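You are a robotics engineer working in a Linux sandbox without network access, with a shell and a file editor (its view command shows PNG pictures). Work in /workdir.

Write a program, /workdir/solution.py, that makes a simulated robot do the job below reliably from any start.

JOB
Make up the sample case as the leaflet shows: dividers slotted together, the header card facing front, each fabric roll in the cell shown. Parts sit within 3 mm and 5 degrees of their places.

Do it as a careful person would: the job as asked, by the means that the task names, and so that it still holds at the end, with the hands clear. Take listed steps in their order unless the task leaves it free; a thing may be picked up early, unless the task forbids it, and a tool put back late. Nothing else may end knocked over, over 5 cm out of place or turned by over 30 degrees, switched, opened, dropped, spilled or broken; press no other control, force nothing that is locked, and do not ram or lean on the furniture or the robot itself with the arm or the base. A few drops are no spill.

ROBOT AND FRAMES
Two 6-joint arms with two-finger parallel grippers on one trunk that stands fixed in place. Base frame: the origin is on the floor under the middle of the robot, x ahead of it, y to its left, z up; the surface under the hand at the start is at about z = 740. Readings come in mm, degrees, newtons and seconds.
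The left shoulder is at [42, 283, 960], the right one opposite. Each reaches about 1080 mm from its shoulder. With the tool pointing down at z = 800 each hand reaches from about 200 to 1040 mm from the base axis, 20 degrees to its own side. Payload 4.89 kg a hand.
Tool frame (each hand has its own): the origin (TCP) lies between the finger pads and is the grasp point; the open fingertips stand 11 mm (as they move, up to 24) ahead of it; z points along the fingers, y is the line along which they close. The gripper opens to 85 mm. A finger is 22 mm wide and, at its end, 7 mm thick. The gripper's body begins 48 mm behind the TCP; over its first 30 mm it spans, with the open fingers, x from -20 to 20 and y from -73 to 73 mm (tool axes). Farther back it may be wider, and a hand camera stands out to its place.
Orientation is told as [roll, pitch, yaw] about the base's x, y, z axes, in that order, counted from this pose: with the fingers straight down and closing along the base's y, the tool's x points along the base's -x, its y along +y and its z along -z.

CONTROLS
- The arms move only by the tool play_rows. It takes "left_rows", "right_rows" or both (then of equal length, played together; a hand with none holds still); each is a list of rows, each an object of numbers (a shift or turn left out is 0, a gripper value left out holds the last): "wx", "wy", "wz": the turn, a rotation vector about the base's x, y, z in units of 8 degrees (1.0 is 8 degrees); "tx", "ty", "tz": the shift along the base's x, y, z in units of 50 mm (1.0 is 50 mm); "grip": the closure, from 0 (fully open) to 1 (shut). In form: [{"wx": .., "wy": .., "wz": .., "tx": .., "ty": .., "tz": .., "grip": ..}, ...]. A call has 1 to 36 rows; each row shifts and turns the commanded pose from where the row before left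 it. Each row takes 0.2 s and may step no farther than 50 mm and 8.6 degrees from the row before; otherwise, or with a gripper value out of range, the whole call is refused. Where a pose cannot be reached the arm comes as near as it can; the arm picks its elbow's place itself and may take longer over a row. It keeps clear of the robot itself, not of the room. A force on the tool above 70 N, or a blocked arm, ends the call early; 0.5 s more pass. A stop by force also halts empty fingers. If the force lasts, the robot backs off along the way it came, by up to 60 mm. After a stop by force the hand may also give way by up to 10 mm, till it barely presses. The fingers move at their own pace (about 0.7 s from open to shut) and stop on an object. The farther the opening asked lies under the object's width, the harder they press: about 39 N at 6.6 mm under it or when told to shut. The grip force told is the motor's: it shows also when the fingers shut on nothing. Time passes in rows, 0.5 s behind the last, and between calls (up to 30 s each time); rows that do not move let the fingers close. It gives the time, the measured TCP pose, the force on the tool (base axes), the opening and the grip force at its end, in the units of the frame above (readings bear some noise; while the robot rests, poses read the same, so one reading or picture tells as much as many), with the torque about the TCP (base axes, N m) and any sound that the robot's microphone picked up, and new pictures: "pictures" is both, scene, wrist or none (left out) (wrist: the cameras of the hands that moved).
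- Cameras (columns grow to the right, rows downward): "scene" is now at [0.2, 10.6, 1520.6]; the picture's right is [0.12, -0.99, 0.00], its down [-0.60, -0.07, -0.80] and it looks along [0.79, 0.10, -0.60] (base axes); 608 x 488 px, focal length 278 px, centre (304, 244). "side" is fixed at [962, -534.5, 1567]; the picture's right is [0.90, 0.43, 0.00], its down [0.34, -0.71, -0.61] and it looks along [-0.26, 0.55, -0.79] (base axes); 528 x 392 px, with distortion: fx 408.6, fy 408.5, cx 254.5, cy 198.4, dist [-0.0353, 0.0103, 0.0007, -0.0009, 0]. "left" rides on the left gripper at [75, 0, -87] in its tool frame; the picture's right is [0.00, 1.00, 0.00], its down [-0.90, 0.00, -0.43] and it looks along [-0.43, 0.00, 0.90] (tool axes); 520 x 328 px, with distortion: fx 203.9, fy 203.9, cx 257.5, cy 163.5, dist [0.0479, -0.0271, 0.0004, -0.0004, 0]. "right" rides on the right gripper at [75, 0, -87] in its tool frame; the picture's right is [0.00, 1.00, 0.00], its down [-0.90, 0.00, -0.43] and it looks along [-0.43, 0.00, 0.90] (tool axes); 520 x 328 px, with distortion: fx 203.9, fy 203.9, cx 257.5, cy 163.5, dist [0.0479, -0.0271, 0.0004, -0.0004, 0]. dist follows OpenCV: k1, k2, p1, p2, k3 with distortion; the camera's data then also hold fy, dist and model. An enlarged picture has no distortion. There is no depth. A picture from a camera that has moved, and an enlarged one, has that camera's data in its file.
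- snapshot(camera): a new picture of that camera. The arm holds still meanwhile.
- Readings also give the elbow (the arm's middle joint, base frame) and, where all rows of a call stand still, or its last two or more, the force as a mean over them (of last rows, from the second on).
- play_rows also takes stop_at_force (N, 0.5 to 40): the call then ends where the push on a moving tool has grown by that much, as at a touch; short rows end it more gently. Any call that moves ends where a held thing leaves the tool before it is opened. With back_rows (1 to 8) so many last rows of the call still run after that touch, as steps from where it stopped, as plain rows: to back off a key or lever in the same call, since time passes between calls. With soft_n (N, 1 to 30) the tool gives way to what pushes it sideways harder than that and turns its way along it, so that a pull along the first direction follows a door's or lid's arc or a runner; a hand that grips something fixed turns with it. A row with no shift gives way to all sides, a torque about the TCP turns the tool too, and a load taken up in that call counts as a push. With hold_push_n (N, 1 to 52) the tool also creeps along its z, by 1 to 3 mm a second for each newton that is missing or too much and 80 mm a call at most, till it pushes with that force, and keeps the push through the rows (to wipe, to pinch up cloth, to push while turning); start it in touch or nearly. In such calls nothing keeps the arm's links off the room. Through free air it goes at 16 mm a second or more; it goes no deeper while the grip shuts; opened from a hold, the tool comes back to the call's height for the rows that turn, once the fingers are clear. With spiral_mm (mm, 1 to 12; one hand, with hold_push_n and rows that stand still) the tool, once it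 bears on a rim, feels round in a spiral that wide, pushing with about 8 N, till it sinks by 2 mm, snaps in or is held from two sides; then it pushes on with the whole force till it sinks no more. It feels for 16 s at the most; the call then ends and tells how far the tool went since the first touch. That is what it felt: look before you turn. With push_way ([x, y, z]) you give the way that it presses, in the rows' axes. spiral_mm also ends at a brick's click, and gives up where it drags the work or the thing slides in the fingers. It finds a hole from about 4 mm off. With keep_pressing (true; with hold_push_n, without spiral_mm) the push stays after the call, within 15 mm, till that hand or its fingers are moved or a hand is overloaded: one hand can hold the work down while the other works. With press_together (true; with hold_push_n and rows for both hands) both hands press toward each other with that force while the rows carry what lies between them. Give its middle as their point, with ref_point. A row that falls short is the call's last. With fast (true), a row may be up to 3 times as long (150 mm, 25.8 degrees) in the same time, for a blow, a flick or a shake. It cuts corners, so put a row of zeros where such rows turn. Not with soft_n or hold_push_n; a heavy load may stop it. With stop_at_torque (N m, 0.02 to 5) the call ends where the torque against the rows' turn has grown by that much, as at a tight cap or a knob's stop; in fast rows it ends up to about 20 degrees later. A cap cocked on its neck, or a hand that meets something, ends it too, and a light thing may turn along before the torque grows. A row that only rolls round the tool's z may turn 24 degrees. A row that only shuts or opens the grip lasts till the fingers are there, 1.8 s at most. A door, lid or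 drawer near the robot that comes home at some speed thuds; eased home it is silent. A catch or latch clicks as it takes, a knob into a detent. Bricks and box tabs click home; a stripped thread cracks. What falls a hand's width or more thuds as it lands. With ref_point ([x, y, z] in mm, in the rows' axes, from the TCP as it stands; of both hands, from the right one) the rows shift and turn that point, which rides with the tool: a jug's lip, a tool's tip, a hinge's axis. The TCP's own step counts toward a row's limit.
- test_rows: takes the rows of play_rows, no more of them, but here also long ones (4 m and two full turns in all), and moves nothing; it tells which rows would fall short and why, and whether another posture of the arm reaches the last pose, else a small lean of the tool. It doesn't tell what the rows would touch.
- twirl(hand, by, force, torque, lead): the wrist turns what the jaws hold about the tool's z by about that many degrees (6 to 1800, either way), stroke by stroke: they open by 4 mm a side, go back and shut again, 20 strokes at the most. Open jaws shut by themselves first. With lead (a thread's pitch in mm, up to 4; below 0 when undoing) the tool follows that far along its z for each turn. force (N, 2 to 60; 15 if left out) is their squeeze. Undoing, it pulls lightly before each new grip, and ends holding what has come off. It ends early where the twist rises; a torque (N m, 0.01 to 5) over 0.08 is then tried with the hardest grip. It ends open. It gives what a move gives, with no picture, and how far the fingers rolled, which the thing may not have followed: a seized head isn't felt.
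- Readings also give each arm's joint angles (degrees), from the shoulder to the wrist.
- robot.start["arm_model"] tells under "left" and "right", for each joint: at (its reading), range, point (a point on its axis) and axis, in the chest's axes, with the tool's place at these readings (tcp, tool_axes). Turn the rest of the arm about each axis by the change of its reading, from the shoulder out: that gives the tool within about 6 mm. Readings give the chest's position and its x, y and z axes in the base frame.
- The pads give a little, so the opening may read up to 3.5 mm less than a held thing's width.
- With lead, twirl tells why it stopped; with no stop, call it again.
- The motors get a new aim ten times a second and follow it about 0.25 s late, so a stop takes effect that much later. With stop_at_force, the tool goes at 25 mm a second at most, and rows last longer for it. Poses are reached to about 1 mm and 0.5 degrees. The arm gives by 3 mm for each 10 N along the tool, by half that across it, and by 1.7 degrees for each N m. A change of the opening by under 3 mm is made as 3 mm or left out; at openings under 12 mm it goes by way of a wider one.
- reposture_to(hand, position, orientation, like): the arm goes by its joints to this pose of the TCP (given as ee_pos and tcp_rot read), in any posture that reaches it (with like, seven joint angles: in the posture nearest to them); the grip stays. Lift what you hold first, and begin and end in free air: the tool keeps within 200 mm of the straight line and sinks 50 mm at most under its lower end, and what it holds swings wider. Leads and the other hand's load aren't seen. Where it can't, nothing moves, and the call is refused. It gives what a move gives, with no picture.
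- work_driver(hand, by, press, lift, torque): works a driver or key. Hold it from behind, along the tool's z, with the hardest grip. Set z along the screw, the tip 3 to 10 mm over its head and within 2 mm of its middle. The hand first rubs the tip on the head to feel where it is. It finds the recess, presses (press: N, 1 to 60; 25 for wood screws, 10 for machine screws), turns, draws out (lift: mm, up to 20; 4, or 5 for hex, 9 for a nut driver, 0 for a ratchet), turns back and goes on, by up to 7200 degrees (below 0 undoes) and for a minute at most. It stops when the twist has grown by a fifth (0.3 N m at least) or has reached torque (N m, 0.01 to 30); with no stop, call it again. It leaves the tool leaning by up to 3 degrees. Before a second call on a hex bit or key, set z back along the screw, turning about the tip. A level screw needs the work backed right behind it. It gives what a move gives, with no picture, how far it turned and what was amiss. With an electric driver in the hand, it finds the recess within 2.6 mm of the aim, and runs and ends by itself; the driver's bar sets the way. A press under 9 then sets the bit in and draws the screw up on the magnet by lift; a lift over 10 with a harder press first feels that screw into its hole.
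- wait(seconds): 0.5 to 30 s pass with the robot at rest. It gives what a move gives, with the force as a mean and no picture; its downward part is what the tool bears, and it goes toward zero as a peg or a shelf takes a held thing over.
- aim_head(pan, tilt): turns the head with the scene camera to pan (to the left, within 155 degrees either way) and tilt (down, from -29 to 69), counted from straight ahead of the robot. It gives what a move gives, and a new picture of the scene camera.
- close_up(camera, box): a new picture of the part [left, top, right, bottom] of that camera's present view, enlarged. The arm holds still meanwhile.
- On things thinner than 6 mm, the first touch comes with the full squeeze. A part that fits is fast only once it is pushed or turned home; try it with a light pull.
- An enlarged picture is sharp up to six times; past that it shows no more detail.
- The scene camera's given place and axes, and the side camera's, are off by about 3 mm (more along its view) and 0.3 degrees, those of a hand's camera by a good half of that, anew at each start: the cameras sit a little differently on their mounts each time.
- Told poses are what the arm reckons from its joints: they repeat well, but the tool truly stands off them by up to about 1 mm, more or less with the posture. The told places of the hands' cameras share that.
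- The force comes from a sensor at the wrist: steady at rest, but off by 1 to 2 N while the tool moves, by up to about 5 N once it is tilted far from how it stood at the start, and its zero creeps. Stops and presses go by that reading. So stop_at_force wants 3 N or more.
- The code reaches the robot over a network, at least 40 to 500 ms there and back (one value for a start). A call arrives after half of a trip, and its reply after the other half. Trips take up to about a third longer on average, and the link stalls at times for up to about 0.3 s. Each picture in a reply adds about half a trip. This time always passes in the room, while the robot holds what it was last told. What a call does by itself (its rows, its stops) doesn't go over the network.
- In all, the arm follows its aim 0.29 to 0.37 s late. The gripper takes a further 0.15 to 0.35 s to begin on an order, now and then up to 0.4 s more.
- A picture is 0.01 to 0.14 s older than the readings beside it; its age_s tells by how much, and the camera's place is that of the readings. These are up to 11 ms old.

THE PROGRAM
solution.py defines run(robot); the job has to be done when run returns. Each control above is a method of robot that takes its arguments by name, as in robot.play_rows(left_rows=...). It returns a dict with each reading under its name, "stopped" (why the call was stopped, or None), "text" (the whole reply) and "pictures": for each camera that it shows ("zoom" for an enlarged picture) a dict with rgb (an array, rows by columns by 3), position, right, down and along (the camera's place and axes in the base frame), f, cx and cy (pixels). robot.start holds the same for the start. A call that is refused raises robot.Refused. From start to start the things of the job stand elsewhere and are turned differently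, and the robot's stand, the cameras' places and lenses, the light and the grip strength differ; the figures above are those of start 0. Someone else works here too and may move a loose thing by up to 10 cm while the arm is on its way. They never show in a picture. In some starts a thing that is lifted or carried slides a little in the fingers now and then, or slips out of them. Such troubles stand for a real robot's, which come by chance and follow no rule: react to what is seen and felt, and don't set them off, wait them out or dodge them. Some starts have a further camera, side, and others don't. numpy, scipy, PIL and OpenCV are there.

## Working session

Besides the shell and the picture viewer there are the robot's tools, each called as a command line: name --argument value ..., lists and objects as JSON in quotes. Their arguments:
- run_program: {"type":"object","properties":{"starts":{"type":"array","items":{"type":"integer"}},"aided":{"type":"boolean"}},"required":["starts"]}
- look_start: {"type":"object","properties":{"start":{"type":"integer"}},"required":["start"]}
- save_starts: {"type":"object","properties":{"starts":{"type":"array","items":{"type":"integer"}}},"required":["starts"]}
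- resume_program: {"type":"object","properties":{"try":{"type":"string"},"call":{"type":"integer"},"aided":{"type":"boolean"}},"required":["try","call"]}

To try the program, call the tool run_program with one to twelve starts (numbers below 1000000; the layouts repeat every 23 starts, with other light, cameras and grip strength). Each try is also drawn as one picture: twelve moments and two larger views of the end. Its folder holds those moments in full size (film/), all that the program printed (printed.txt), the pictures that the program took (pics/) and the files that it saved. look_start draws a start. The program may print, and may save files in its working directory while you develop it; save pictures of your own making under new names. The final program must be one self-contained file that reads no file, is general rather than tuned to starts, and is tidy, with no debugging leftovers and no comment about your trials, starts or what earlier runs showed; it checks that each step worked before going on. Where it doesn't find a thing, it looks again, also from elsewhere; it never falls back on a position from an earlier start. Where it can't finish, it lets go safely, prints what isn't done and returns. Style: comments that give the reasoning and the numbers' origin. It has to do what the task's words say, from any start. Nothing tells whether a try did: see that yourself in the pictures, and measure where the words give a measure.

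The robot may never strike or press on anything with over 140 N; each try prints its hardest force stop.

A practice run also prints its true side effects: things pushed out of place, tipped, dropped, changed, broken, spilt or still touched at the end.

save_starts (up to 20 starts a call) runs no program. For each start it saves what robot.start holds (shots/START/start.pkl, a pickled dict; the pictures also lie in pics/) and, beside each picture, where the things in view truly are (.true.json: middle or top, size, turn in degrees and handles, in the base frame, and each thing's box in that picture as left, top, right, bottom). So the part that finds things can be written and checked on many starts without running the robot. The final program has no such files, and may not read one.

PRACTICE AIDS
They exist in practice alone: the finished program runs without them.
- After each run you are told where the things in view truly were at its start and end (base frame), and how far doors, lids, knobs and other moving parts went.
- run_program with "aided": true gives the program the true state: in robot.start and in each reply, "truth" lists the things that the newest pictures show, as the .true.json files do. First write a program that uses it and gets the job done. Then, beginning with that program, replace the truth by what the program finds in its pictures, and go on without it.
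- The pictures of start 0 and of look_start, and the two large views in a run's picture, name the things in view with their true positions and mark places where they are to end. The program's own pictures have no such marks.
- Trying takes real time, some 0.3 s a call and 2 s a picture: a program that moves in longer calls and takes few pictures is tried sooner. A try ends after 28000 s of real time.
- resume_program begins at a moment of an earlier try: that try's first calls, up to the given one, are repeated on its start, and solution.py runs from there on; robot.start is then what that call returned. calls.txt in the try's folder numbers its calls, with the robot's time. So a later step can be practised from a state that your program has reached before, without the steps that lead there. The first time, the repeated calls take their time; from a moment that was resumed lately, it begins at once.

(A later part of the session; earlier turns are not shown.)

```bash
cd /workdir; sed -n 270,478p src/70_job.py
```

```text
    def block_room(self):
        """The outline of the room that the block needs, with its way in and back."""
        pull = block_pull(self.block, self.racked)
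        return outline(self.block, (-BLOCK_X - pull, -80), (BLOCK_X + self.pulled, 80)), pull

    def case_is_workable(self):
        marks, pull = self.block_room()
        return (abs(wrap(self.case[2])) < 35 and case_slack(self.case[:2], self.case[2]) >= 3
                and (not pull or drag_room(self.case[:2], self.case[2], marks).min() > 3))

    def plan_drag(self):
        """The arm, the wall, the case's poses and the hand's for a drag.  The
        hand leans only where it needs the reach."""
        fixed = np.vstack([self.block_room()[0], outline(self.leaflet, (0, -SHEET[0] / 2), (10, SHEET[0] / 2))])
        rolls = np.array([roll.middle[:2] for roll in self.rolls.values()]).reshape(-1, 2)
        tall = block_boxes(self.block, self.racked) + [leaflet_box(self.leaflet)]
        points = hand_skin(WALL_GAP, 8.0)
        for lean, arm in itertools.product((0.0, -25.0, 25.0), (self.left, self.right)):
            for wall, route in case_routes(self.case, fixed, rolls, self.edge, arm.side, lean):
                for turned in (0.0, 180.0, -180.0, 360.0, -360.0):
                    poses = [wall_grip(pose, (*wall[:2], wall[2] + turned), -lean if turned % 360 else lean)
                             for pose in route]
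                    if (all(reaches(arm.side, pose, 2.0) and clearance(pose, points, tall) > 5 for pose in poses)
                            and clearance(poses[0], points, self.contents()) > 2):
                        return arm, wall, route, poses
        raise Trouble('there is no room to bring the case within reach')

    def drag_case(self):
        """Draws the case, by a wall, to where it faces the robot within reach."""
        arm, wall, route, poses = self.plan_drag()
        say('route', arm.side, wall, route[0], route[-1], len(route), poses[0])

        def room(marks):
            return np.min([drag_room(pose[:2], pose[2], marks, wall) for pose in route], 0) - ROLL_R

        for cell, roll in list(self.rolls.items()):
            if room(roll.middle[None, :2])[0] < 4 or clearance(poses[0], hand_skin(WALL_GAP, 8.0), [roll]) < 3:
                say('ASIDE', cell)
                if not self.set_aside(cell, room):
                    raise Trouble("a roll stands in the case's way")
                return
        self.travel(arm, drawn_in(arm.side, shifted(poses[0], 70 * UP)), gap=WALL_GAP)
        self.see_case(arm)
        if np.linalg.norm(self.case[:2] - route[0][:2]) > 6:
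            raise Trouble('the case has been moved')
        arm.move(shifted(poses[0], 25 * UP))
        if arm.feel(-25 * UP, 8.0) > 3:
            raise Trouble('the fingers met the rim')
        arm.close(case_boxes(self.case)[0], CASE_Y - INNER_Y, WALL_GAP)
        try:
            # The lattice's corners are rounded off, and a row is half a step.
            smooth = ndimage.uniform_filter1d(np.array(poses[:1] + poses + poses[-1:]), 3, axis=0, mode='nearest')
            arm.play([pose for a, b in zip(smooth, smooth[1:]) for pose in between(a, b, 12.0, 7.0)])
        finally:
            arm.open(WALL_GAP)
        self.case = np.array([*route[-1][:2], wrap(route[-1][2]), 0.0])
        arm.move(shifted(arm.aim, 70 * UP))
        self.see_case(arm)

    # ------------------------------------------------------------ the flat parts

    def slot_grip(self, slot):
        kind, x = RACKED[slot]
        return part_grip(kind, placed(self.block, (x, 0.0, racked_top(slot)[2])), self.block[2] + 90)

    def see_block(self, slot):
        """Measures the block from above one of its slots, and gives the picture."""
        view = self.left.look(placed(self.block, racked_top(slot) + (0, -20, 0)), 110)
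        fit = find_block(view, self.racked, self.block, 14, self.block[2] + np.arange(-4.0, 5.0, 2.0))
        say('block', fit.value, fit.value - self.block, fit.support, fit.agree)
        keep(f'rack{slot}', view, self.left, block=fit.value)
        if fit.support < 0.5:
            raise Trouble('the block is not where it was')
        self.block = fit.value
        return view

    def take_part(self, slot):
        """Grips the part that stands in this slot of the block, and gives whether there is one."""
        arm, kind = self.left, RACKED[slot][0]
        # The card leans in its slot: the fingers open wider and set it upright.
        gap = 34.0 if kind == 'card' else 22.0
        self.travel(arm, drawn_in('left', shifted(self.slot_grip(slot), 45 * UP)), gap=gap)
        if not part_shows(self.see_block(slot), self.block, slot):
            return False
        arm.move(shifted(self.slot_grip(slot), 22 * UP))
        if arm.feel(-22 * UP) > 4:
            raise Trouble(f'the fingers met the top of the {kind} part')
        arm.close(racked_box(self.block, slot), THICK, gap)
        return True

    def slide_block(self, pull):
        """Moves the block toward the robot by the part that the hand holds."""
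        self.left.move(shifted(self.left.aim, -pull * way(self.block[2])), step=12.0)
        self.pulled += pull
        self.block = self.block - pull * way(self.block[2])

    def lower_part(self, kind, home, depth, asides):
        """Feeds the held part into a slot `depth` deep, in which the hand's pose is
        to be `home`.  `asides` are the offsets across the slot for each try."""
        arm, along, across = self.left, way(home[5]), way(home[5] + 90)
        arm.move(shifted(home, (depth + 20) * UP))
        # A part that has slid down in the fingers gets there that much sooner.
        ready = depth + 5 if arm.feel(-15 * UP) < 1.5 else arm.pose[2] - home[2] + 5
        nudge = step = 0.0
        for aside in asides:
            arm.move(np.array([*arm.aim[:2], home[2] + ready, *arm.aim[3:]]), step=12.0)
            arm.settle(shifted(home, nudge * along + aside * across + ready * UP))
            nudge, force, torque = (arm.pose - home)[:3] @ along, arm.force, arm.torque
            say('low hover', (arm.pose - home)[:3] @ turn('z', home[5]), (arm.pose - home)[3:])
            # A groove's flare takes a firm push; the card would only turn in the fingers.
            if arm.feel(-14 * UP, 6.0 if kind == 'card' else 12.0, 2.0) < 2:
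                arm.feel((home[2] - 1 - arm.aim[2]) * UP, 14.0, 3.0)
                if arm.pose[2] - home[2] < min(depth - 6, PART_DEPTH - 2):
                    say(kind, 'inserted', (arm.pose - home)[:3] @ turn('z', home[5]), arm.force)
                    return
                # One that jams this far in has turned in the fingers: the block sets it level again.
                if arm.pose[2] - home[2] < depth - 14:
                    say(kind, 'BLOCKED deep', (arm.pose - home)[:3] @ turn('z', home[5]))
                    break
            # The torque tells which end is caught.  The steps away from it are
            # smaller than the play in the slot, and are halved on turning back.
            if arm.force[2] - force[2] < 4:
                arm.play([shifted(arm.aim, -1.8 * UP)])
            force, torque = arm.force - force, arm.torque - torque
            caught = 1000 * torque @ np.cross(along, UP) - (SIZE[kind][1] + 8) * force @ along
            say(kind, 'BLOCKED', (arm.pose - home)[:3] @ turn('z', home[5]), force @ turn('z', home[5]), torque @ turn('z', home[5]), caught / max(force[2], 0.1))
            step = -np.sign(caught) * (1.2 if step * caught <= 0 else max(abs(step) / 2, 0.5))
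            nudge += step
        arm.move(shifted(arm.aim, (home[2] + depth + 20 - arm.aim[2]) * UP), step=12.0)
        raise Trouble(f'the {kind} part does not go in')

    def lower_card(self, home):
        """The card's slot has no flare and only 1 mm of play at each end, so the
        card goes in by its left corner first.  The lip behind the slot leads that
        corner in, and the slot's end then leads the other."""
        arm, corner = self.left, placed(self.case, (CARD_X, SIZE['card'][0] / 2, FLOOR))

        def pose(back, left, height, tilt):
            """The hand's, with the corner so far from its place at the slot's mouth."""
            return shifted(pitched(home, corner, tilt), turn('z', self.case[2]) @ (back, left, RIM - FLOOR + height))

        arm.move(pose(-3.0, -3.5, 20.0, 6.0))
        # A card that has slid down in the fingers gets there that much sooner.
        left = arm.feel(-15 * UP)
        slid = 0.0 if left < 1.5 else left + 5
        for margin in (3.5, 5.5, 7.5):
            arm.move(pose(-3.0, -margin, slid + 5, 6.0), step=12.0)
            arm.settle(arm.aim)
            arm.move(pose(2.5, -margin, slid + 5, 6.0), step=2.0)
            rest = [arm.feel(-9 * UP, 4.0, 2.0)]
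            if rest[-1] < 2:
                arm.move(pose(1.0, margin - 1.5, slid - 4, 6.0), step=2.0)
                say('card at end', (arm.pose - arm.aim), arm.force, arm.torque)
                rest.append(arm.feel_to(pose(0.0, margin - 1.5, slid - 9, 0.0), 5.0, 2.0))
            if rest[-1] < 2:
                say('card upright', (arm.pose - arm.aim), arm.force, arm.torque)
                arm.feel_to(shifted(home, turn('z', self.case[2]) @ (0.0, margin - 3.0, -1.0)), 14.0, 3.0)
                if arm.pose[2] - home[2] < PART_DEPTH - 2:
                    say('card inserted', (arm.pose - home)[:3] @ turn('z', home[5]), (arm.pose - home)[3:], arm.force, rest)
                    return
            say('card BLOCKED', rest, (arm.pose - home)[:3] @ turn('z', home[5]), arm.force, arm.torque)
            arm.move(np.array([*arm.aim[:2], pose(0.0, 0.0, slid + 5, 6.0)[2], *arm.aim[3:]]), step=12.0)
        arm.move(shifted(arm.aim, 25 * UP), step=12.0)
        raise Trouble('the card does not go in')

    def seat_part(self, seat):
        """Carries the held part to the case, sees how it hangs, and slots it in."""
        arm, (kind, x, y, turned) = self.left, seat
        length, height = SIZE[kind]
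        # Held a little to one side, the part's end shows against the mat.
        shown = placed(self.case, (x, y, RIM + 26 + height)) - 15 * way(self.case[2] + turned)
        hover = part_grip(kind, shown, self.case[2] + turned)
        self.travel(arm, hover)
        self.see_case(arm)
        shown, yaw = shown + (arm.pose - hover)[:3], arm.pose[5]
        view = arm.look(shown - (length / 2 - 20) * way(yaw), 42)
        view.blockers = []
        keep(f'held{len(self.fitted)}', view, arm, top=shown)
        real, real_yaw = held_part(view, kind, shown, yaw)
        say('held', kind, (real - shown) @ turn('z', yaw), real_yaw - yaw)
        home = part_grip(kind, placed(self.case, (x, y, FLOOR + height)), self.case[2] + turned + yaw - real_yaw)
        if kind == 'card':
            return self.lower_card(shifted(home, shown - real))
        self.lower_part(kind, shifted(home, shown - real), RIM - FLOOR, [0.0] * 6 + [0.8, -0.8])

    def rack_part(self, slot):
        """Puts the held part back into the block."""
        self.travel(self.left, shifted(self.slot_grip(slot), 45 * UP))
        self.see_block(slot)
        self.lower_part(RACKED[slot][0], self.slot_grip(slot), BLOCK_TOP - SLOT_FLOOR,
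                        (0.0, 0.8, -0.8, 1.6, -1.6, 2.4, -2.4))
        self.left.open(22.0)

    def fit_part(self, seat, slot):
        arm = self.left
        # The block is drawn in by its nearest part, and pushed back by its last.
        pull, nearest = block_pull(self.block, self.racked), min(self.racked)
        if not self.take_part(nearest if pull else slot):
            # It has slipped from the fingers before, perhaps into its place.
            self.racked.remove(slot)
            return self.press_home(seat)
        if pull:
            self.slide_block(pull + 5)
            if nearest != slot:
                return arm.open(22.0)
        elif len(self.racked) == 1 and self.pulled > 10:
            self.slide_block(-self.pulled)
        self.racked.remove(slot)
```

```bash
cd /workdir; cat src/10_head.py src/20_view.py
```

```text
"""Make up the sample case as its leaflet shows.

The leaflet's order is kept: the two long dividers, then the header card and the
two cross dividers, then the nine fabric rolls.  The left hand first draws the
case round and into the reach of both arms and then does the flat parts; the
right hand does the rolls.  Everything is found afresh in pictures, by fitting
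the edges of its known shape, right before it is touched, and looked at again
afterwards.  Lengths are in mm, angles in degrees, forces in N.
"""
import functools
import itertools

import cv2
import numpy as np
from scipy import ndimage
from scipy.optimize import least_squares, linear_sum_assignment
from scipy.spatial.transform import Rotation

UP = np.array([0.0, 0.0, 1.0])
TABLE = 740.0                      # the top's height, as the task gives it

# The case, measured in enlarged pictures.  Its own x runs from the name plate
# (front) to the card's slot (back), its y to the left; z is the base frame's.
FLOOR, RIM, LIP = TABLE + 7.0, TABLE + 47.5, TABLE + 59.0
CASE_X, CASE_Y = 85.0, 86.0        # half the outer length and width
INNER_FRONT, INNER_BACK, INNER_Y = -74.0, 64.0, 75.0
SLOT_FRONT, CARD_X, SLOT_BACK, SLOT_Y = 75.0, 77.0, 79.0, 61.0
LONG_X = (18.5, -28.5)             # the grooves of the long dividers
CROSS_Y = (25.5, -25.5)            # and of the cross dividers
MOUTH, GROOVE_DEPTH = 6.4, 5.0     # a groove flares to this width at the rim
CELL_X, CELL_Y = (42.0, -5.0, -52.0), (51.0, 0.0, -51.0)

# The slotted block that the flat parts come in.  Its own x runs across the
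# slots toward the card, whose print faces the dividers.
BLOCK_X, BLOCK_Y, BLOCK_TOP, SLOT_FLOOR = 100.0, 50.0, TABLE + 20.0, TABLE + 8.0
THICK = 3.0                        # every flat part
SIZE = {'long': (159.0, 40.0), 'cross': (147.0, 40.0), 'card': (120.0, 125.0)}
PART_NAMES = {'long': 'a long divider', 'cross': 'a cross divider', 'card': 'the header card'}
RACKED = (('long', -80.0), ('long', -40.0), ('cross', 0.0), ('cross', 40.0), ('card', 80.0))
CARD_LEAN = -6.0                   # the card's top hangs over by its play in the slot

ROLL_R, ROLL_H = 20.0, 70.0
BAND, BAND_R = (26.6, 43.4), 20.5  # the paper band's edges, from a roll's end, and its radius

# The leaflet is an A3 sheet on a leaning stand.  DISCS are the middles of the
# nine discs of its plan "from above", row by row from the card's end.
SHEET, SHEET_LEAN, DISC_R = (420.0, 297.0), 30.0, 12.0
DISCS = np.array([(135.0 + 31.0 * j, 62.0 + 28.7 * i) for i in (1, 0, -1) for j in (-1, 0, 1)])


class Trouble(Exception):
    """A step did not work out."""


# ---------------------------------------------------------------- geometry

def turn(axis, degrees):
    c, s = np.cos(np.radians(degrees)), np.sin(np.radians(degrees))
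    return np.array({'x': [[1, 0, 0], [0, c, -s], [0, s, c]], 'y': [[c, 0, s], [0, 1, 0], [-s, 0, c]],
                     'z': [[c, -s, 0], [s, c, 0], [0, 0, 1]]}[axis])


def wrap(degrees, period=360.0):
    return (degrees + period / 2) % period - period / 2


def unit(v):
    return v / np.maximum(np.linalg.norm(v, axis=-1, keepdims=True), 1e-9)


def heading(v):
    return float(np.degrees(np.arctan2(v[1], v[0])))


def way(degrees):
    return turn('z', degrees)[:, 0]


def origin_of(pose):
    """A thing on the table has the pose (x, y, yaw).  A fourth number, if
    given, is how much higher than expected a camera sees it."""
    return np.array([pose[0], pose[1], pose[3] if len(pose) > 3 else 0.0])


def placed(pose, points):
    """A thing's own points, in the base frame."""
    return np.asarray(points, float) @ turn('z', pose[2]).T + origin_of(pose)


def within(pose, points):
    """The inverse of placed."""
    return (np.asarray(points, float) - origin_of(pose)) @ turn('z', pose[2])


class Box:
    """An oriented box, for lines of sight and for clearances."""

    def __init__(self, low, high, origin=(0.0, 0.0, 0.0), axes=np.eye(3)):
        low, high = np.minimum(low, high).astype(float), np.maximum(low, high).astype(float)
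        self.axes, self.half = axes, (high - low) / 2
        self.middle = np.asarray(origin, float) + axes @ ((high + low) / 2)

    @classmethod
    def at(cls, pose, low, high):
        return cls(low, high, origin_of(pose), turn('z', pose[2]))

    def distance(self, points):
        d = np.abs((points - self.middle) @ self.axes) - self.half
        return np.linalg.norm(np.maximum(d, 0), axis=-1) + np.minimum(d.max(-1), 0)

    def hides(self, eye, points, margin):
        start = (eye - self.middle) @ self.axes
        ray = (points - eye) @ self.axes + 1e-9
        a, b = (-self.half - margin - start) / ray, (self.half + margin - start) / ray
        enter, leave = np.minimum(a, b).max(-1), np.maximum(a, b).min(-1)
        return (enter < leave) & (enter < 1) & (leave > 0)

    def skin(self, step):
        ticks = [np.linspace(-h, h, int(2 * h / step) + 2) for h in self.half]
        p = np.stack(np.meshgrid(*ticks), -1).reshape(-1, 3)
        return p[(np.abs(p) > self.half - 1e-6).any(1)] @ self.axes.T + self.middle


class Roll:
    """A fabric roll, for lines of sight and for clearances."""

    def __init__(self, middle, axis=UP):
        self.middle, self.axis = np.asarray(middle, float), axis
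        self.top = self.middle + ROLL_H / 2 * axis
        self.tilt = float(np.degrees(np.arccos(np.clip(axis[2], -1, 1))))

    @classmethod
    def standing(cls, xy, foot=TABLE):
        return cls((xy[0], xy[1], foot + ROLL_H / 2))

    def split(self, vectors):
        along = vectors @ self.axis
        return along, vectors - np.multiply.outer(along, self.axis)

    def distance(self, points):
        along, across = self.split(points - self.middle)
        d = np.stack([np.linalg.norm(across, axis=-1) - ROLL_R, np.abs(along) - ROLL_H / 2], -1)
        return np.linalg.norm(np.maximum(d, 0), axis=-1) + np.minimum(d.max(-1), 0)

    def hides(self, eye, points, margin):
        (start, start_across), (ray, ray_across) = self.split(eye - self.middle), self.split(points - eye)
        a, b = (-ROLL_H / 2 - margin - start) / (ray + 1e-9), (ROLL_H / 2 + margin - start) / (ray + 1e-9)
        enter, leave = np.maximum(np.minimum(a, b), 0), np.minimum(np.maximum(a, b), 1)
        t = np.clip(-ray_across @ start_across / ((ray_across ** 2).sum(-1) + 1e-9), enter, leave)
        return (enter < leave) & (np.linalg.norm(start_across + t[..., None] * ray_across, axis=-1) < ROLL_R + margin)

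    def skin(self, step):
        across = np.linalg.svd(self.axis[None])[2][1:]
        angles = np.arange(0.0, 2 * np.pi, step / ROLL_R)
        ring = ROLL_R * np.column_stack([np.cos(angles), np.sin(angles)]) @ across
        heights = np.linspace(-ROLL_H / 2, ROLL_H / 2, int(ROLL_H / step) + 2)
        return (self.middle + ring + heights[:, None, None] * self.axis).reshape(-1, 3)


def fingertip(gap):
    """How far the tips stand ahead of the TCP: they swing on 57.5 mm links,
    from 11 mm when open to 24 mm when shut."""
    return float(np.sqrt(57.5 ** 2 - (gap / 2 - 5.5) ** 2) - 33.0)


def hand_boxes(gap, origin=(0.0, 0.0, 0.0), axes=np.eye(3)):
    """The gripper's outline, measured in one hand's pictures of the other."""
    y, tip, elbow = gap / 2, fingertip(gap), 62.0 + 0.13 * gap
    finger = [((-11, y, tip - 38), (11, y + 7, tip)),                       # pad
              ((-7, y + 7, tip - 40), (7, y + 12.5, tip - 6)),              # its backing
              ((-14, y, tip - 58), (14, y + 29, tip - 39)),                 # knuckle
              ((-18, min(y, 12), -85), (18, y + 14, tip - 56)),             # inner link
              ((-10, y + 14, tip - 72), (10, (y + 29 + elbow) / 2, tip - 58)),
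              ((-10, y + 14, -95), (10, elbow, tip - 72))]                  # outer link
    parts = finger + [((a[0], -a[1], a[2]), (b[0], -b[1], b[2])) for a, b in finger]
    parts += [((-20, -42, -95), (20, 42, -48)), ((-38, -38, -240), (38, 38, -92)),
              ((-58, -20, -122), (-35, 20, -80)), ((38, -10, -126), (70, 10, -100)),
              ((68, -14, -116), (97, 14, -80))]                             # camera
    return [Box(a, b, origin, axes) for a, b in parts]


# ---------------------------------------------------------------- pictures

def tint_distance(a, b):
    """How unlike two colours are, however brightly each is lit."""
    ratios = np.log(a + 12.0) - np.log(b + 12.0)
    return np.linalg.norm(ratios - ratios.mean(-1, keepdims=True), axis=-1)


def likest(colours, colour):
    """Which of the rolls' colours this is, if any.  They lie 0.25 apart at least,
    and a camera that is driven into white shifts the yellow by up to 0.2."""
    misfit = tint_distance(colours, colour)
    return int(misfit.argmin()) if misfit.min() < 0.25 and colour.any() else None


class View:
    """A picture with its camera.  `mount` corrects the camera's told place
    (three shifts in mm, three turns in degrees, along its own axes), and
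    `blockers` are things that are known to stand in the line of sight."""

    def __init__(self, picture, mount=np.zeros(6), blockers=(), mat=None):
        self.rgb = np.asarray(picture['rgb'], np.float32)
        self.height, self.width = self.rgb.shape[:2]
        self.told_eye = np.array(picture['position'], float)
        self.told_axes = np.array([picture[k] for k in ('right', 'down', 'along')], float)
        self.f = np.array([picture['f'], picture.get('fy', picture['f'])], float)
        self.centre = np.array([picture['cx'], picture['cy']], float) - 0.5
        self.dist = picture.get('dist')
        self.blockers, self.mat = list(blockers), mat
        self.remount(mount)

    def remount(self, mount):
        self.eye = self.told_eye + mount[:3] @ self.told_axes
        self.axes = Rotation.from_rotvec(mount[3:], degrees=True).as_matrix() @ self.told_axes

    def project(self, points):
        d = (np.asarray(points, float) - self.eye) @ self.axes.T
        xy = d[..., :2] / np.maximum(d[..., 2:], 1.0)
        if self.dist is not None:
            k1, k2, p1, p2, k3 = self.dist
            x, y = xy[..., 0], xy[..., 1]
            r2 = np.minimum(x * x + y * y, 2.5)     # the lens model ends at the picture's corner
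            g = 1 + r2 * (k1 + r2 * (k2 + r2 * k3))
            xy = np.stack([x * g + 2 * p1 * x * y + p2 * (r2 + 2 * x * x),
                           y * g + p1 * (r2 + 2 * y * y) + 2 * p2 * x * y], -1)
        return xy * self.f + self.centre

    def mm_per_pixel(self, points):
        return (np.asarray(points, float) - self.eye) @ self.axes[2] / self.f[0]

    def shows(self, points, border=2.0, margin=2.0):
        points = np.asarray(points, float)
        flat = points.reshape(-1, 3)
        px = self.project(flat)
        seen = (px > border).all(1) & (px < [self.width - 1 - border, self.height - 1 - border]).all(1)
        for thing in self.blockers:
            seen[seen] = ~thing.hides(self.eye, flat[seen], margin)
        return seen.reshape(points.shape[:-1])

    def pixels(self, px, image=None):
        image = self.rgb if image is None else image
        grid = np.clip(px, -9, 9999).reshape(len(px), -1, 2).astype(np.float32)
        values = cv2.remap(image, grid, None, cv2.INTER_LINEAR, borderMode=cv2.BORDER_REPLICATE)
        return values.reshape(px.shape[:-1] + image.shape[2:])

    def colours(self, points):
        return self.pixels(self.project(points))

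    def mat_colour(self):
        """The commonest colour on the table is the grey mat's: it shows the
        camera's colour cast and brightness."""
        image, seen = Plan((800.0, 0.0), 350.0, 5.0).draw(self, TABLE)
        pixels = image[seen & (tint_distance(image, np.zeros(3)) < 0.22)]
        return np.median(pixels, 0) if len(pixels) > 30 else np.full(3, 90.0)

    def balanced(self, rgb):
        """Colours as a camera would show them that sees the mat as a grey of 90."""
        self.mat = self.mat_colour() if self.mat is None else self.mat
        return rgb / self.mat * 90

    def silhouette(self, things):
        mask = np.zeros((self.height, self.width), np.uint8)
        for thing in things:
            corners = np.round(16 * self.project(thing.skin(12.0)).clip(-3000, 3000)).astype(np.int32)
            cv2.fillConvexPoly(mask, cv2.convexHull(corners), 1, shift=4)
        return mask > 0


class Plan:
    """A square of the table's plan, onto which pictures are redrawn at a given
    height: what lies at that height then shows in its true shape and place."""

    def __init__(self, middle, half, step):
        self.step = step
        ticks = np.arange(-half, half + step / 2, step)
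        self.xy = np.stack(np.meshgrid(middle[0] + ticks, middle[1] + ticks), -1)

    def at(self, z):
        return np.dstack([self.xy, np.full(self.xy.shape[:2], z)])

    def draw(self, view, z):
        points = self.at(z)
        coarser = self.step / max(float(view.mm_per_pixel(points[len(points) // 2, len(points) // 2])), 0.05)
        image = cv2.GaussianBlur(view.rgb, (0, 0), float(np.clip(0.4 * coarser, 0.3, 4.0)))
        return view.pixels(view.project(points), image), view.shows(points)

    def slopes(self, view, z):
        """The direction in which the red channel rises (wood and card are
        brighter in it than the mat), with strong edges counting no more than
        fair ones."""
        image, seen = self.draw(view, z)
        red = np.log(image[..., 0] + 20)
        g = np.dstack([cv2.Sobel(red, cv2.CV_32F, 1, 0), cv2.Sobel(red, cv2.CV_32F, 0, 1)]) / 8
        g /= np.sqrt((g ** 2).sum(-1, keepdims=True) + 0.05 ** 2)
        return g * seen[..., None]

    def peaks(self, score, count, apart):
        """Row and column of the best local maxima, the best first."""
        tops = np.argwhere(score == ndimage.maximum_filter(score, int(apart / self.step) | 1))
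        return tops[np.argsort(-score[tops[:, 0], tops[:, 1]])[:count]]


def stamp(offsets, values):
    """A correlation kernel that holds `values` at these offsets (in pixels)."""
    n = int(np.abs(offsets).max()) + 2
    kernel = np.zeros((2 * n + 1, 2 * n + 1), np.float32)
    low = np.floor(offsets + n).astype(int)
    for corner in ((0, 0), (0, 1), (1, 0), (1, 1)):
        share = np.prod(1 - np.abs(offsets + n - low - corner), axis=1)
        np.add.at(kernel, (low[:, 1] + corner[1], low[:, 0] + corner[0]), share * values)
    return kernel


def correlate(image, kernel):
    return cv2.filter2D(np.ascontiguousarray(image, np.float32), -1, kernel, borderType=cv2.BORDER_CONSTANT)


class Edges:
    """Short pieces of a thing's edges: each has a point, the edge's direction
    and the direction across it toward the brighter (or the thing's own) side."""

    def __init__(self, points=np.zeros((0, 3)), along=np.zeros((0, 3)), inward=np.zeros((0, 3))):
        self.points, self.along, self.inward = points, along, inward

    @classmethod
    def line(cls, a, b, inward, step=4.0):
        a, b = np.array(a, float), np.array(b, float)
        n = max(1, int(round(np.linalg.norm(b - a) / step)))
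        points = a + (np.arange(n)[:, None] + 0.5) / n * (b - a)
        return cls(points, np.tile(unit(b - a), (n, 1)), np.tile(np.array(inward, float), (n, 1)))

    def __add__(self, other):
        return Edges(*[np.vstack(pair) for pair in zip(self.arrays(), other.arrays())])

    def __getitem__(self, which):
        return Edges(*[a[which] for a in self.arrays()])

    def __len__(self):
        return len(self.points)

    def arrays(self):
        return self.points, self.along, self.inward

    def moved(self, origin, axes):
        return Edges(self.points @ axes.T + origin, self.along @ axes.T, self.inward @ axes.T)

    def at(self, pose):
        return self.moved(origin_of(pose), turn('z', pose[2]))


def search(view, edges, middle, half, yaws, step=2.0, count=4):
    """The likeliest poses, within `half` of `middle`, of a thing on the table
    whose upper faces have these level edges."""
    size = np.linalg.norm(edges.points[:, :2], axis=1).max()
    plan = Plan(middle, half + size, step)
    levels = np.unique(edges.points[:, 2])
    slopes = [plan.slopes(view, z) for z in levels]
    scores = []
    for yaw in yaws:
        turned, score = edges.at((0.0, 0.0, yaw)), 0.0
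        for z, g in zip(levels, slopes):
            part = turned[edges.points[:, 2] == z]
            for k in (0, 1):
                score = score + correlate(g[..., k], stamp(part.points[:, :2] / step, part.inward[:, k]))
        scores.append(score / len(edges))
    best, which = np.max(scores, 0), np.argmax(scores, 0)
    best[np.abs(plan.xy - middle[:2]).max(-1) > half] = -1
    return [np.append(plan.xy[i, j], yaws[which[i, j]]) for i, j in plan.peaks(best, count, 16.0)]


def rising_red(profiles):
    """How clearly each profile steps up in red toward its inward end."""
    red = profiles[..., 0]
    return np.gradient(red, axis=1) / (red.max(1, keepdims=True) + 20)


def trace(view, edges, reach, response=rising_red, width=1.5, floor=0.01):
    """Look across each edge piece, up to `reach` mm either way, for the real
    edge.  Gives the pixels found, the normals there, which pieces were in view
    and which of them showed an edge."""
    px = view.project(edges.points)
    tangent = view.project(edges.points + 0.5 * width * edges.along) - px
    normal = unit(tangent) @ np.array([[0.0, 1.0], [-1.0, 0.0]])
    normal *= np.where(((view.project(edges.points + 0.5 * edges.inward) - px) * normal).sum(1) < 0, -1, 1)[:, None]
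    span = np.maximum(reach / np.maximum(view.mm_per_pixel(edges.points), 0.02), 1.5)
    n = int(np.ceil(np.percentile(span, 90))) + 3
    t = np.arange(-n, n + 0.25, 0.5)
    grid = (px[:, None, None] + t[None, :, None, None] * normal[:, None, None]
            + np.linspace(-2, 2, 5)[None, None, :, None] * tangent[:, None, None])
    profiles = ndimage.gaussian_filter1d(view.pixels(grid).mean(2), 1.6, axis=1, mode='nearest')
    r = 2 * response(profiles)
    crest = np.zeros(r.shape, bool)
    crest[:, 1:-1] = (r[:, 1:-1] >= r[:, :-2]) & (r[:, 1:-1] > r[:, 2:])
    near = 1 - 0.5 * (t / span[:, None]) ** 2       # of two like edges, the nearer one
    k = np.clip(np.argmax(np.where(crest & (np.abs(t) <= span[:, None]), r * near, -1), 1), 1, len(t) - 2)
    i = np.arange(len(k))
    a, b, c = r[i, k - 1], r[i, k], r[i, k + 1]
    offset = t[k] + 0.25 * (a - c) / np.minimum(a - 2 * b + c, -1e-9)
    seen = view.shows(edges.points, border=4.0)
    found = seen & crest[i, k] & (np.abs(t[k]) <= span) & (b > floor)
    return px + np.where(found, offset, 0.0)[:, None] * normal, normal, seen, found


class Fit:
    """Moves a model's parameters until its edges lie on those of the picture.
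    `spread` is how far each may stray from its guess where the picture does not
    tell.  `support` is the share of the edges in view that were then found in
    their place, and `error` is each parameter's standard error."""

    def __init__(self, view, model, guess, spread, reaches=(4.0, 2.5, 1.5), **tracing):
        guess, spread = np.array(guess, float), np.array(spread, float)
        self.value = guess
        for reach in reaches:
            edges = model(self.value)
            px, normal, seen, found = trace(view, edges, reach, **tracing)
            mm = view.mm_per_pixel(edges.points)
            noise = np.maximum(0.1 * reach, 0.4 * mm)

            def misses(value):
                return ((view.project(model(value).points) - px) * normal).sum(1) * mm / noise * found

            def cost(value):
                m = misses(value)
                return np.append(np.sign(m) * np.sqrt(np.log1p(m * m)), (value - guess) / spread)

            self.value = least_squares(cost, self.value, method='lm', x_scale=spread, max_nfev=120).x
        self.seen, self.good = seen, found & (np.abs(misses(self.value)) < 2.5)
        self.support = self.good.sum() / max(seen.sum(), 1)
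        self.pixels, self.normals = px, normal
        slope = np.array([(misses(self.value + 0.01 * d) - misses(self.value))[self.good] / 0.01
                          for d in np.eye(len(guess))])
        self.error = np.sqrt(np.diag(np.linalg.inv(slope @ slope.T + np.diag(spread ** -2.0))))
```

```bash
cd /workdir; cat src/30_case.py src/35_block.py src/40_rolls.py src/45_leaflet.py
```

```text
# ---------------------------------------------------------------- the case

def case_edges():
    """The edges of the rim's and the lip's upper faces."""
    line, e = Edges.line, Edges()
    front, half = -CASE_X, MOUTH / 2
    e += line((front, 3 - CASE_Y, RIM), (front, CASE_Y - 3, RIM), (1, 0, 0))
    e += line((SLOT_FRONT, 3 - SLOT_Y, RIM), (SLOT_FRONT, SLOT_Y - 3, RIM), (-1, 0, 0))
    e += line((CASE_X, 3 - CASE_Y, LIP), (CASE_X, CASE_Y - 3, LIP), (-1, 0, 0))
    for side in (1, -1):
        e += line((front + 3, side * CASE_Y, RIM), (SLOT_FRONT - 3, side * CASE_Y, RIM), (0, -side, 0))
        stops = (INNER_BACK + half,) + LONG_X + (INNER_FRONT - half,)
        for a, b in zip(stops, stops[1:]):
            e += line((a - half - 2, side * INNER_Y, RIM), (b + half + 2, side * INNER_Y, RIM), (0, side, 0))
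        wall = INNER_BACK if side > 0 else INNER_FRONT
        stops = (INNER_Y + half,) + CROSS_Y + (-INNER_Y - half,)
        for a, b in zip(stops, stops[1:]):
            e += line((wall, a - half - 2, RIM), (wall, b + half + 2, RIM), (side, 0, 0))
        for k, flank in itertools.product((0, 1), (1, -1)):
            x, y = LONG_X[k] + flank * half, CROSS_Y[k] + flank * half
            e += line((x, side * (INNER_Y + 1), RIM), (x, side * (INNER_Y + 4), RIM), (flank, 0, 0), 1.5)
            e += line((wall + side, y, RIM), (wall + 4 * side, y, RIM), (0, flank, 0), 1.5)
    return e


CASE_EDGES = case_edges()
ALL_ROUND = np.arange(-180.0, 180.0, 3.0)


def woodiness(rgb):
    """Whether a colour is a brown: clearly more red than green than blue."""
    r, g, b = np.moveaxis(np.log(rgb + 10), -1, 0)
    return (r - b > 0.3) & (r - g > 0.1) & (g > b)


def case_boxes(pose):
    return [Box.at(pose, (-CASE_X, -CASE_Y, TABLE), (CASE_X, CASE_Y, RIM)),
            Box.at(pose, (SLOT_BACK, -CASE_Y, TABLE), (CASE_X, CASE_Y, LIP))]


def fit_case(view, guess, reaches=(4.0, 2.5, 1.5, 1.2), more=Edges(), height=2.0):
    """`more` are the edges of what is already in it, and `height` is how far the
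    camera may be mistaken about its own height."""
    fit = Fit(view, (CASE_EDGES + more).at, np.append(guess[:3], 0.0), (20.0, 20.0, 10.0, height), reaches)
    rim = CASE_EDGES.at(fit.value)[fit.seen[:len(CASE_EDGES)]]
    fit.wood = woodiness(view.colours(rim.points + 2 * rim.inward)).mean() if len(rim) else 0.0
    return fit


def find_case(view, middle, half, yaws=ALL_ROUND):
    """The best fit of the case near `middle`.  Its rim is nearly square, so the
    likeliest place is fitted in every quarter turn that `yaws` allows; the lip
    then tells them apart, as only one outline covers all the wood and no mat."""
    fits = [fit_case(view, pose) for pose in search(view, CASE_EDGES, np.array(middle[:2]), half, yaws)]
    best = max(fits, key=lambda fit: fit.good.sum() * fit.wood)
    rim_middle, fits = placed(best.value, (CELL_X[1], 0, 0)), [best]
    for yaw in best.value[2] + np.array([90.0, 180.0, -90.0]):
        if np.abs(wrap(yaw - yaws)).min() < 5:
            fits.append(fit_case(view, np.append((rim_middle - CELL_X[1] * way(yaw))[:2], wrap(yaw))))
    wood = np.where(woodiness(view.rgb), 1.0, -1.0)
    cover = np.array([wood[view.silhouette(case_boxes(fit.value))].sum() for fit in fits])
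    # Two per cent of the outline weigh as much as a tenth of the edges.
    pixels = (2 * CASE_X / view.mm_per_pixel(rim_middle + RIM * UP)) ** 2
    return fits[int(np.argmax(5 * cover / pixels + [fit.support for fit in fits]))]


# ---------------------------------------------------------------- the block

def top_edges(kind, x, z):
    """Both long edges of a flat part's top, which lies along y."""
    end = SIZE[kind][0] / 2 - 4
    # A long divider's top is cut by the slots for the cross dividers.
    runs = [(-end, -30), (-21, 21), (30, end)] if kind == 'long' else [(-end, end)]
    return sum((Edges.line((x + side * THICK / 2, a, z), (x + side * THICK / 2, b, z), (-side, 0, 0))
                for a, b in runs for side in (1, -1)), Edges())


def held_part(view, kind, top, yaw):
    """Where a flat part really is whose top's middle should be at `top`, seen
    edge on from beyond the fingers: that middle, and the part's yaw."""
    half, out = SIZE[kind][0] / 2, -way(yaw)
    # Its near end is where the bright strip of its top stops.
    along = half + np.arange(-14.0, 14.0, 0.1)
    strip = top + along[:, None, None] * out + np.outer((-0.7, 0.0, 0.7), np.cross(UP, out))
    drop = -ndimage.gaussian_filter1d(view.colours(strip)[..., 0].mean(1), 4.0, order=1, mode='nearest')
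    end, eye = along[np.argmax(drop)], (view.eye - top) @ out
    # If the camera stands beyond that end, the strip runs on down to the part's foot.
    end -= max(eye - end, 0.0) * SIZE[kind][1] / (view.eye[2] - top[2])
    top = top + (end - half) * out
    edges = top_edges(kind, 0.0, 0.0)
    edges = edges[edges.points[:, 1] > 24]
    fit = Fit(view, lambda v: edges.moved(top + v[0] * way(yaw + 90), turn('z', yaw + 90 + v[1])),
              (0.0, 0.0), (1.5, 0.3), (2.0, 1.0))
    if drop.max() < 1.5 or fit.support < 0.5:
        raise Trouble(f'the held {kind} part does not show')
    return top + fit.value[0] * way(yaw + 90), yaw + fit.value[1]


def racked_top(slot):
    """Where the middle of a part's top lies in the block's frame."""
    kind, x = RACKED[slot]
    return np.array([x + (CARD_LEAN if kind == 'card' else 0.0), 0.0, SLOT_FLOOR + SIZE[kind][1]])


def block_edges(slots):
    """The tops of the parts that are still in the block, and the block's own."""
    e = sum((top_edges(RACKED[slot][0], *racked_top(slot)[[0, 2]]) for slot in slots), Edges())
    for side in (1, -1):
        e += Edges.line((side * BLOCK_X, 3 - BLOCK_Y, BLOCK_TOP), (side * BLOCK_X, BLOCK_Y - 3, BLOCK_TOP),
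                        (-side, 0, 0))
        e += Edges.line((3 - BLOCK_X, side * BLOCK_Y, BLOCK_TOP), (BLOCK_X - 3, side * BLOCK_Y, BLOCK_TOP),
                        (0, -side, 0))
    return e


def racked_box(pose, slot):
    top, half = racked_top(slot), SIZE[RACKED[slot][0]][0] / 2
    return Box.at(pose, (top[0] - THICK / 2, -half, SLOT_FLOOR), (RACKED[slot][1] + THICK / 2, half, top[2]))


def block_boxes(pose, slots):
    return ([Box.at(pose, (-BLOCK_X, -BLOCK_Y, TABLE), (BLOCK_X, BLOCK_Y, BLOCK_TOP))]
            + [racked_box(pose, slot) for slot in slots])


def find_block(view, slots, middle, half, yaws=np.arange(-180.0, 180.0, 2.0)):
    """The best fit of the block near `middle`.  The rows of parts also match
    one slot along or the other way round; the colours settle that, as the long
    dividers are brown and the cross dividers and the card white."""
    edges, fits = block_edges(slots), []
    for pose in search(view, edges, np.array(middle[:2]), half, yaws, step=1.5, count=6):
        all_edges = edges.at(pose)
        hidden = np.any([racked_box(pose, slot).hides(view.eye, all_edges.points + 2 * UP, 0.0)
                         for slot in slots] + [np.zeros(len(edges), bool)], 0)
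        fit = Fit(view, edges[~hidden].at, pose, (10.0, 10.0, 5.0), (3.0, 2.0))
        agree = [1.0]
        for slot in slots:
            tops = placed(fit.value, racked_top(slot) + np.outer(np.linspace(-55, 55, 12), (0, 1, 0)))
            tops = tops[view.shows(tops)]
            if len(tops):
                agree.append(np.mean(woodiness(view.colours(tops)) == (RACKED[slot][0] == 'long')))
        fit.agree = np.mean(agree)
        fits.append(fit)
    return max(fits, key=lambda fit: fit.good.sum() * fit.agree ** 2)



def part_shows(view, block, slot):
    """Whether a flat part stands in this slot: its ends overhang the block, and
    so show bright against the mat.  The card may lean by 12 mm either way."""
    kind, x = RACKED[slot]
    half, play = SIZE[kind][0] / 2, 12.0 if kind == 'card' else 2.0
    across, along = np.meshgrid(np.arange(-play, play + 0.1, 0.5), np.arange(3.0 - half, half - 2), indexing='ij')
    points = placed(block, np.dstack([x + across, along, 0 * along + racked_top(slot)[2]]))
    behind = view.silhouette([Box.at(block, (-BLOCK_X - 9, -BLOCK_Y - 3, TABLE), (BLOCK_X + 9, BLOCK_Y + 3, BLOCK_TOP))])
    seen = view.shows(points) & (view.pixels(view.project(points), behind.astype(np.float32)) == 0)
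    beside = [view.colours(points + side * 4.0 * way(block[2]))[..., 0] for side in (1, -1)]
    brighter = view.colours(points)[..., 0] > 1.3 * np.minimum(*beside)
    return ((brighter & seen).sum(1) / np.maximum(seen.sum(1), 6)).max() > 0.7


# ---------------------------------------------------------------- the rolls

def disc(radius, step):
    ticks = np.arange(-radius, radius + step / 2, step)
    xy = np.stack(np.meshgrid(ticks, ticks), -1).reshape(-1, 2)
    return xy[np.linalg.norm(xy, axis=1) <= radius]


def arc(z, degrees, radius=ROLL_R):
    """A level arc round the z axis; its inward side is the middle."""
    a = np.radians(np.asarray(degrees, float))
    out = np.stack([np.cos(a), np.sin(a), 0 * a], -1)
    return Edges(radius * out + z * UP, np.cross(UP, out), -out)


def colour_step(profiles):
    """How fast the colour changes along each profile, whichever way."""
    change = np.gradient(profiles, axis=1) / (profiles.mean((1, 2), keepdims=True) + 30)
    return np.linalg.norm(change - 0.5 * change.mean(-1, keepdims=True), axis=-1)


def ring_score(image, seen, radius):
    """How clearly a circle of this radius (in pixels) shows round each pixel."""
    image = cv2.GaussianBlur(np.log(image + 20), (0, 0), 1.0)
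    image = image - 0.4 * image.mean(-1, keepdims=True)
    gx, gy = (cv2.Sobel(image, cv2.CV_32F, *d) / 8 for d in ((1, 0), (0, 1)))
    # With the angle doubled, an edge counts the same whichever side is brighter.
    level = (gx * gx + gy * gy).sum(-1) + 0.02 ** 2
    twice = [(gx * gx - gy * gy).sum(-1) / level * seen, 2 * (gx * gy).sum(-1) / level * seen]
    ring = arc(0.0, np.arange(0.0, 360.0, 3.0), radius).points[:, :2]
    angle = 2 * np.arctan2(ring[:, 1], ring[:, 0])
    return sum(correlate(t, stamp(ring, w / len(ring))) for t, w in zip(twice, (np.cos(angle), np.sin(angle))))


def spot_rolls(view, middle, half, foot=TABLE):
    """Rolls near `middle` that may stand at the height `foot`, as a circle of their
    size shows where their tops would be; each with how clearly it shows."""
    plan = Plan(middle, half + ROLL_R + 6, 1.25)
    score = ring_score(*plan.draw(view, foot + ROLL_H), ROLL_R / plan.step)
    score[np.abs(plan.xy - middle[:2]).max(-1) > half] = -1
    return [(Roll.standing(plan.xy[i, j], foot), float(score[i, j])) for i, j in plan.peaks(score, 24, 24.0)]


def top_colour(view, roll):
    """A standing roll's colour, or black if its top is hidden."""
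    points = roll.top + disc(ROLL_R - 5, 2.5) @ np.eye(3)[:2]
    seen = view.shows(points)
    return view.balanced(np.median(view.colours(points[seen]), 0)) if seen.mean() > 0.4 else np.zeros(3)


def roll_edges(roll, eye, top_shows):
    """The edges of a roll that show from `eye`: the two sides, and the near halves
    of the band's edges and of both ends' rims, or all of the top's."""
    aside = roll.split(eye - roll.top)[1]
    half = np.degrees(np.arccos(ROLL_R / max(np.linalg.norm(aside), ROLL_R + 1)))
    near = np.linspace(-0.8, 0.8, 13) * half
    e = arc(-0.5, np.arange(0.0, 360.0, 10.0) if top_shows else near)     # the ends are rounded by 0.5 mm
    for depth, radius in ((BAND[0], BAND_R), (BAND[1], BAND_R), (ROLL_H - 0.5, ROLL_R)):
        e += arc(-depth, near, radius)
    for side in (1, -1):
        out = way(side * half)
        e += Edges.line((ROLL_R + 0.3) * out - 3 * UP, (ROLL_R + 0.3) * out - (ROLL_H - 3) * UP, -out)
    return e.moved(roll.top, np.column_stack([unit(aside), np.cross(roll.axis, unit(aside)), roll.axis]))


def fit_roll(view, guess, height=0.5, tilt=0.1, reaches=(4.0, 2.5, 1.5, 1.0)):
    """The roll as the picture shows it, and the support for that.  `height` and
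    `tilt` are how far the guess may be wrong in these."""
    toward = unit(view.eye - guess.top)
    axis = guess.axis * np.sign(guess.axis @ toward)
    across = np.linalg.svd(axis[None])[2][1:]

    def roll(value):
        return Roll(guess.middle + value[:3], unit(axis + np.radians(value[3:]) @ across))

    fit = Fit(view, lambda value: roll_edges(roll(value), view.eye, axis @ toward > 0.12), np.zeros(5),
              (8.0, 8.0, height, tilt, tilt), reaches, response=colour_step)
    return roll(fit.value), fit.good.sum() / max(fit.seen.sum(), 30)


def pattern_score(view, maps, middles, axis):
    """How well a roll with this axis matches the picture at each of `middles`: its
    fabric on the side and the end that face the camera, a paler band round its
    waist, and no such fabric just past its outline."""
    toward = unit(view.eye - middles[0])
    axis = axis * np.sign(axis @ toward)
    near = unit(toward - axis * (toward @ axis) + 1e-6)
    across = np.cross(axis, near)
    lengthwise = np.cross(across, toward)
    girth = arc(0.0, (-55, -28, 0, 28, 55)).points[:, :2] @ (near, across)
    rings = np.vstack([girth + s * axis for s in (-4, 4, -14, 14, -28, 22, 30)])      # the first two on the band
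    end = ROLL_H / 2 * axis + arc(0.0, np.arange(0, 360, 20), 14.0).points[:, :2] @ (near, across)
    extent = ROLL_H / 2 * abs(axis @ lengthwise) + ROLL_R * abs(near @ lengthwise) + 5
    past = [s * axis + side * (ROLL_R + 5) * across for s in (-28, -14, 14, 28) for side in (1, -1)]
    past += [side * extent * lengthwise + s * across for s in (-8, 8) for side in (1, -1)]
    values = view.pixels(view.project(middles[:, None] + np.vstack([rings, end, past])), maps)
    light = np.digitize(np.append(np.tile(girth[:, 2] / ROLL_R, 5), [axis[2]] * len(end)), (0.3, 0.75))
    fabric = values[:, 10 + np.arange(len(light)), light].mean(1)
    paler = np.clip((values[:, :10, 3] - values[:, 10:20, 3]) / 0.35, 0, 1).mean(1)
    return fabric * (1 + paler) - 0.5 * values[:, -len(past):, :3].max(-1).mean(1)


def find_fallen_roll(view, colours, which, middle, half, case):
    """Like fit_roll, for the roll with one of these colours that lies, leans or stands
    anyhow within `half` of `middle`.  Patches of its colour outside the view's blockers
    give lines of sight, along which it is tried at every tilt."""
    colour = colours[which]
    image = view.balanced(cv2.GaussianBlur(view.rgb, (0, 0), float(1.5 / view.mm_per_pixel(middle))))
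    # How like the fabric each pixel is in the light that a side, a slope and a top get; and how pale it is.
    maps = [np.exp(-(tint_distance(image, light * colour) / 0.17) ** 2
                   - (np.log(image.sum(-1) / (light * colour.sum()) + 0.01) / 0.35) ** 2)
            for light in (0.52, 0.76, 1.0)]
    maps = np.dstack(maps + [np.log(image.min(-1) + 12)]).astype(np.float32)
    plan = Plan(middle, half, 4.0)
    ground = plan.at(TABLE + 50)
    free = view.pixels(view.project(ground), maps * ~view.silhouette(view.blockers)[..., None])
    fabric, paper = (ndimage.gaussian_filter(1.0 * m * view.shows(ground), 3.5)
                     for m in (free[..., 2], free[..., 3] > np.log(165)))
    axes = [turn('z', yaw) @ turn('y', tilt) @ UP for tilt, step in ((0, 360), (25, 45), (48, 30), (70, 20), (90, 20))
            for yaw in range(0, 180 if tilt == 90 else 360, step)]
    guesses = []
    for i, j in plan.peaks(fabric * np.sqrt(paper + 0.02), 6, 50.0):
        toward = unit(view.eye - ground[i, j])
        line = ground[i, j] + np.outer(np.array([-25.0, 0.0, 30.0]) / toward[2], toward)
        middles = (line[:, None] + disc(30.0, 5.0) @ np.linalg.svd(toward[None])[2][1:]).reshape(-1, 3)
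        for axis in axes:
            score = pattern_score(view, maps, middles, axis)
            guesses.append((score.max(), Roll(middles[score.argmax()], axis)))
    view.blockers = view.blockers + case_boxes(case)
    fits = [(*fit_roll(view, roll, 25.0, 20.0, (8.0, 6.0, 4.0, 2.5, 1.5, 1.0)), score)
            for score, roll in sorted(guesses, key=lambda guess: -guess[0])[:8]]
    # Of a roll that has landed upright, above all in a cell, little but the top may show.
    upright = spot_rolls(view, case, CASE_Y, FLOOR) + spot_rolls(view, middle, half)
    fits += [(*fit_roll(view, roll), 1.0) for roll, score in upright
             if score > 0.6 and likest(colours, top_colour(view, roll)) == which]
    say('fallen', [(np.round(f[0].middle), round(f[1], 2), round(f[2], 2)) for f in fits[:2] + fits[8:]])
    return max(fits, key=lambda fit: fit[1] + 0.5 * fit[2])[:2]


# ---------------------------------------------------------------- the leaflet and the table

def on_sheet(right, up):
    """Points of the leaflet, from the middle of its foot, in its own frame."""
    right, up = np.broadcast_arrays(np.asarray(right, float), np.asarray(up, float))
    return np.stack([up * np.sin(np.radians(SHEET_LEAN)), -right,
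                     TABLE + 2 + up * np.cos(np.radians(SHEET_LEAN))], -1)


def leaflet_box(pose):
    return Box((0, -SHEET[0] / 2, 0), (20, SHEET[0] / 2, SHEET[1]), (pose[0], pose[1], TABLE),
               turn('z', pose[2]) @ turn('y', SHEET_LEAN))


def find_leaflet(view, middle, half):
    """The leaflet's pose, from the three by three discs of its plan, and how
    clearly they show."""
    discs = on_sheet(*DISCS.T)
    radius = DISC_R / view.mm_per_pixel(np.append(middle[:2], discs[4, 2]))
    rings = np.max([ring_score(view.rgb, 1.0, radius * k) for k in (0.88, 1.0, 1.12)], 0)
    plan = Plan(middle, half, 3.0)
    ground = plan.at(0.0)
    best = (-1.0, None)
    for yaw in np.arange(-32.0, 33.0, 4.0):
        offsets = placed((0, 0, yaw), discs - discs[4] * (1, 1, 0))
        score = np.mean([view.pixels(view.project(ground + offset), rings) for offset in offsets], 0)
        i, j = np.unravel_index(np.argmax(score), score.shape)
        if score[i, j] > best[0]:
            best = float(score[i, j]), np.append(plan.xy[i, j] - placed((0, 0, yaw), discs[4])[:2], yaw)
    return best[1], best[0]


def disc_colours(view, pose):
    """The colour of each of the plan's discs, or None where it is hidden."""
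    colours = []
    for middle in DISCS:
        points = placed(pose, on_sheet(*(middle + disc(DISC_R - 4, 2.0)).T))
        seen = view.shows(points, margin=4.0)
        colours.append(view.balanced(np.median(view.colours(points[seen]), 0)) if seen.mean() > 0.25 else None)
    return colours


def find_table_edge(view):
    """The x of the table's front edge at its farthest from the robot.  The edge
    is where the grey mat gives way to a wooden rim, in a straight line."""
    plan = Plan((600.0, 0.0), 300.0, 2.0)
    image, seen = plan.draw(view, TABLE)
    warmth = np.log(image[..., 0] + 10) - np.log(image[..., 2] + 10)
    step = np.clip(np.roll(warmth, 2, 1) - np.roll(warmth, -2, 1), -0.3, 0.3) * seen
    rows, columns = np.indices(step.shape)
    lines = [(step[rows, np.clip(columns + np.round(k * (rows - len(rows) / 2)).astype(int), 2, len(rows) - 3)]
              .mean(0), k) for k in np.arange(-0.1, 0.101, 0.005)]
    profile, k = max(lines, key=lambda line: line[0].max())
    return float(plan.xy[0, np.argmax(profile), 0] + 300 * abs(k))
```

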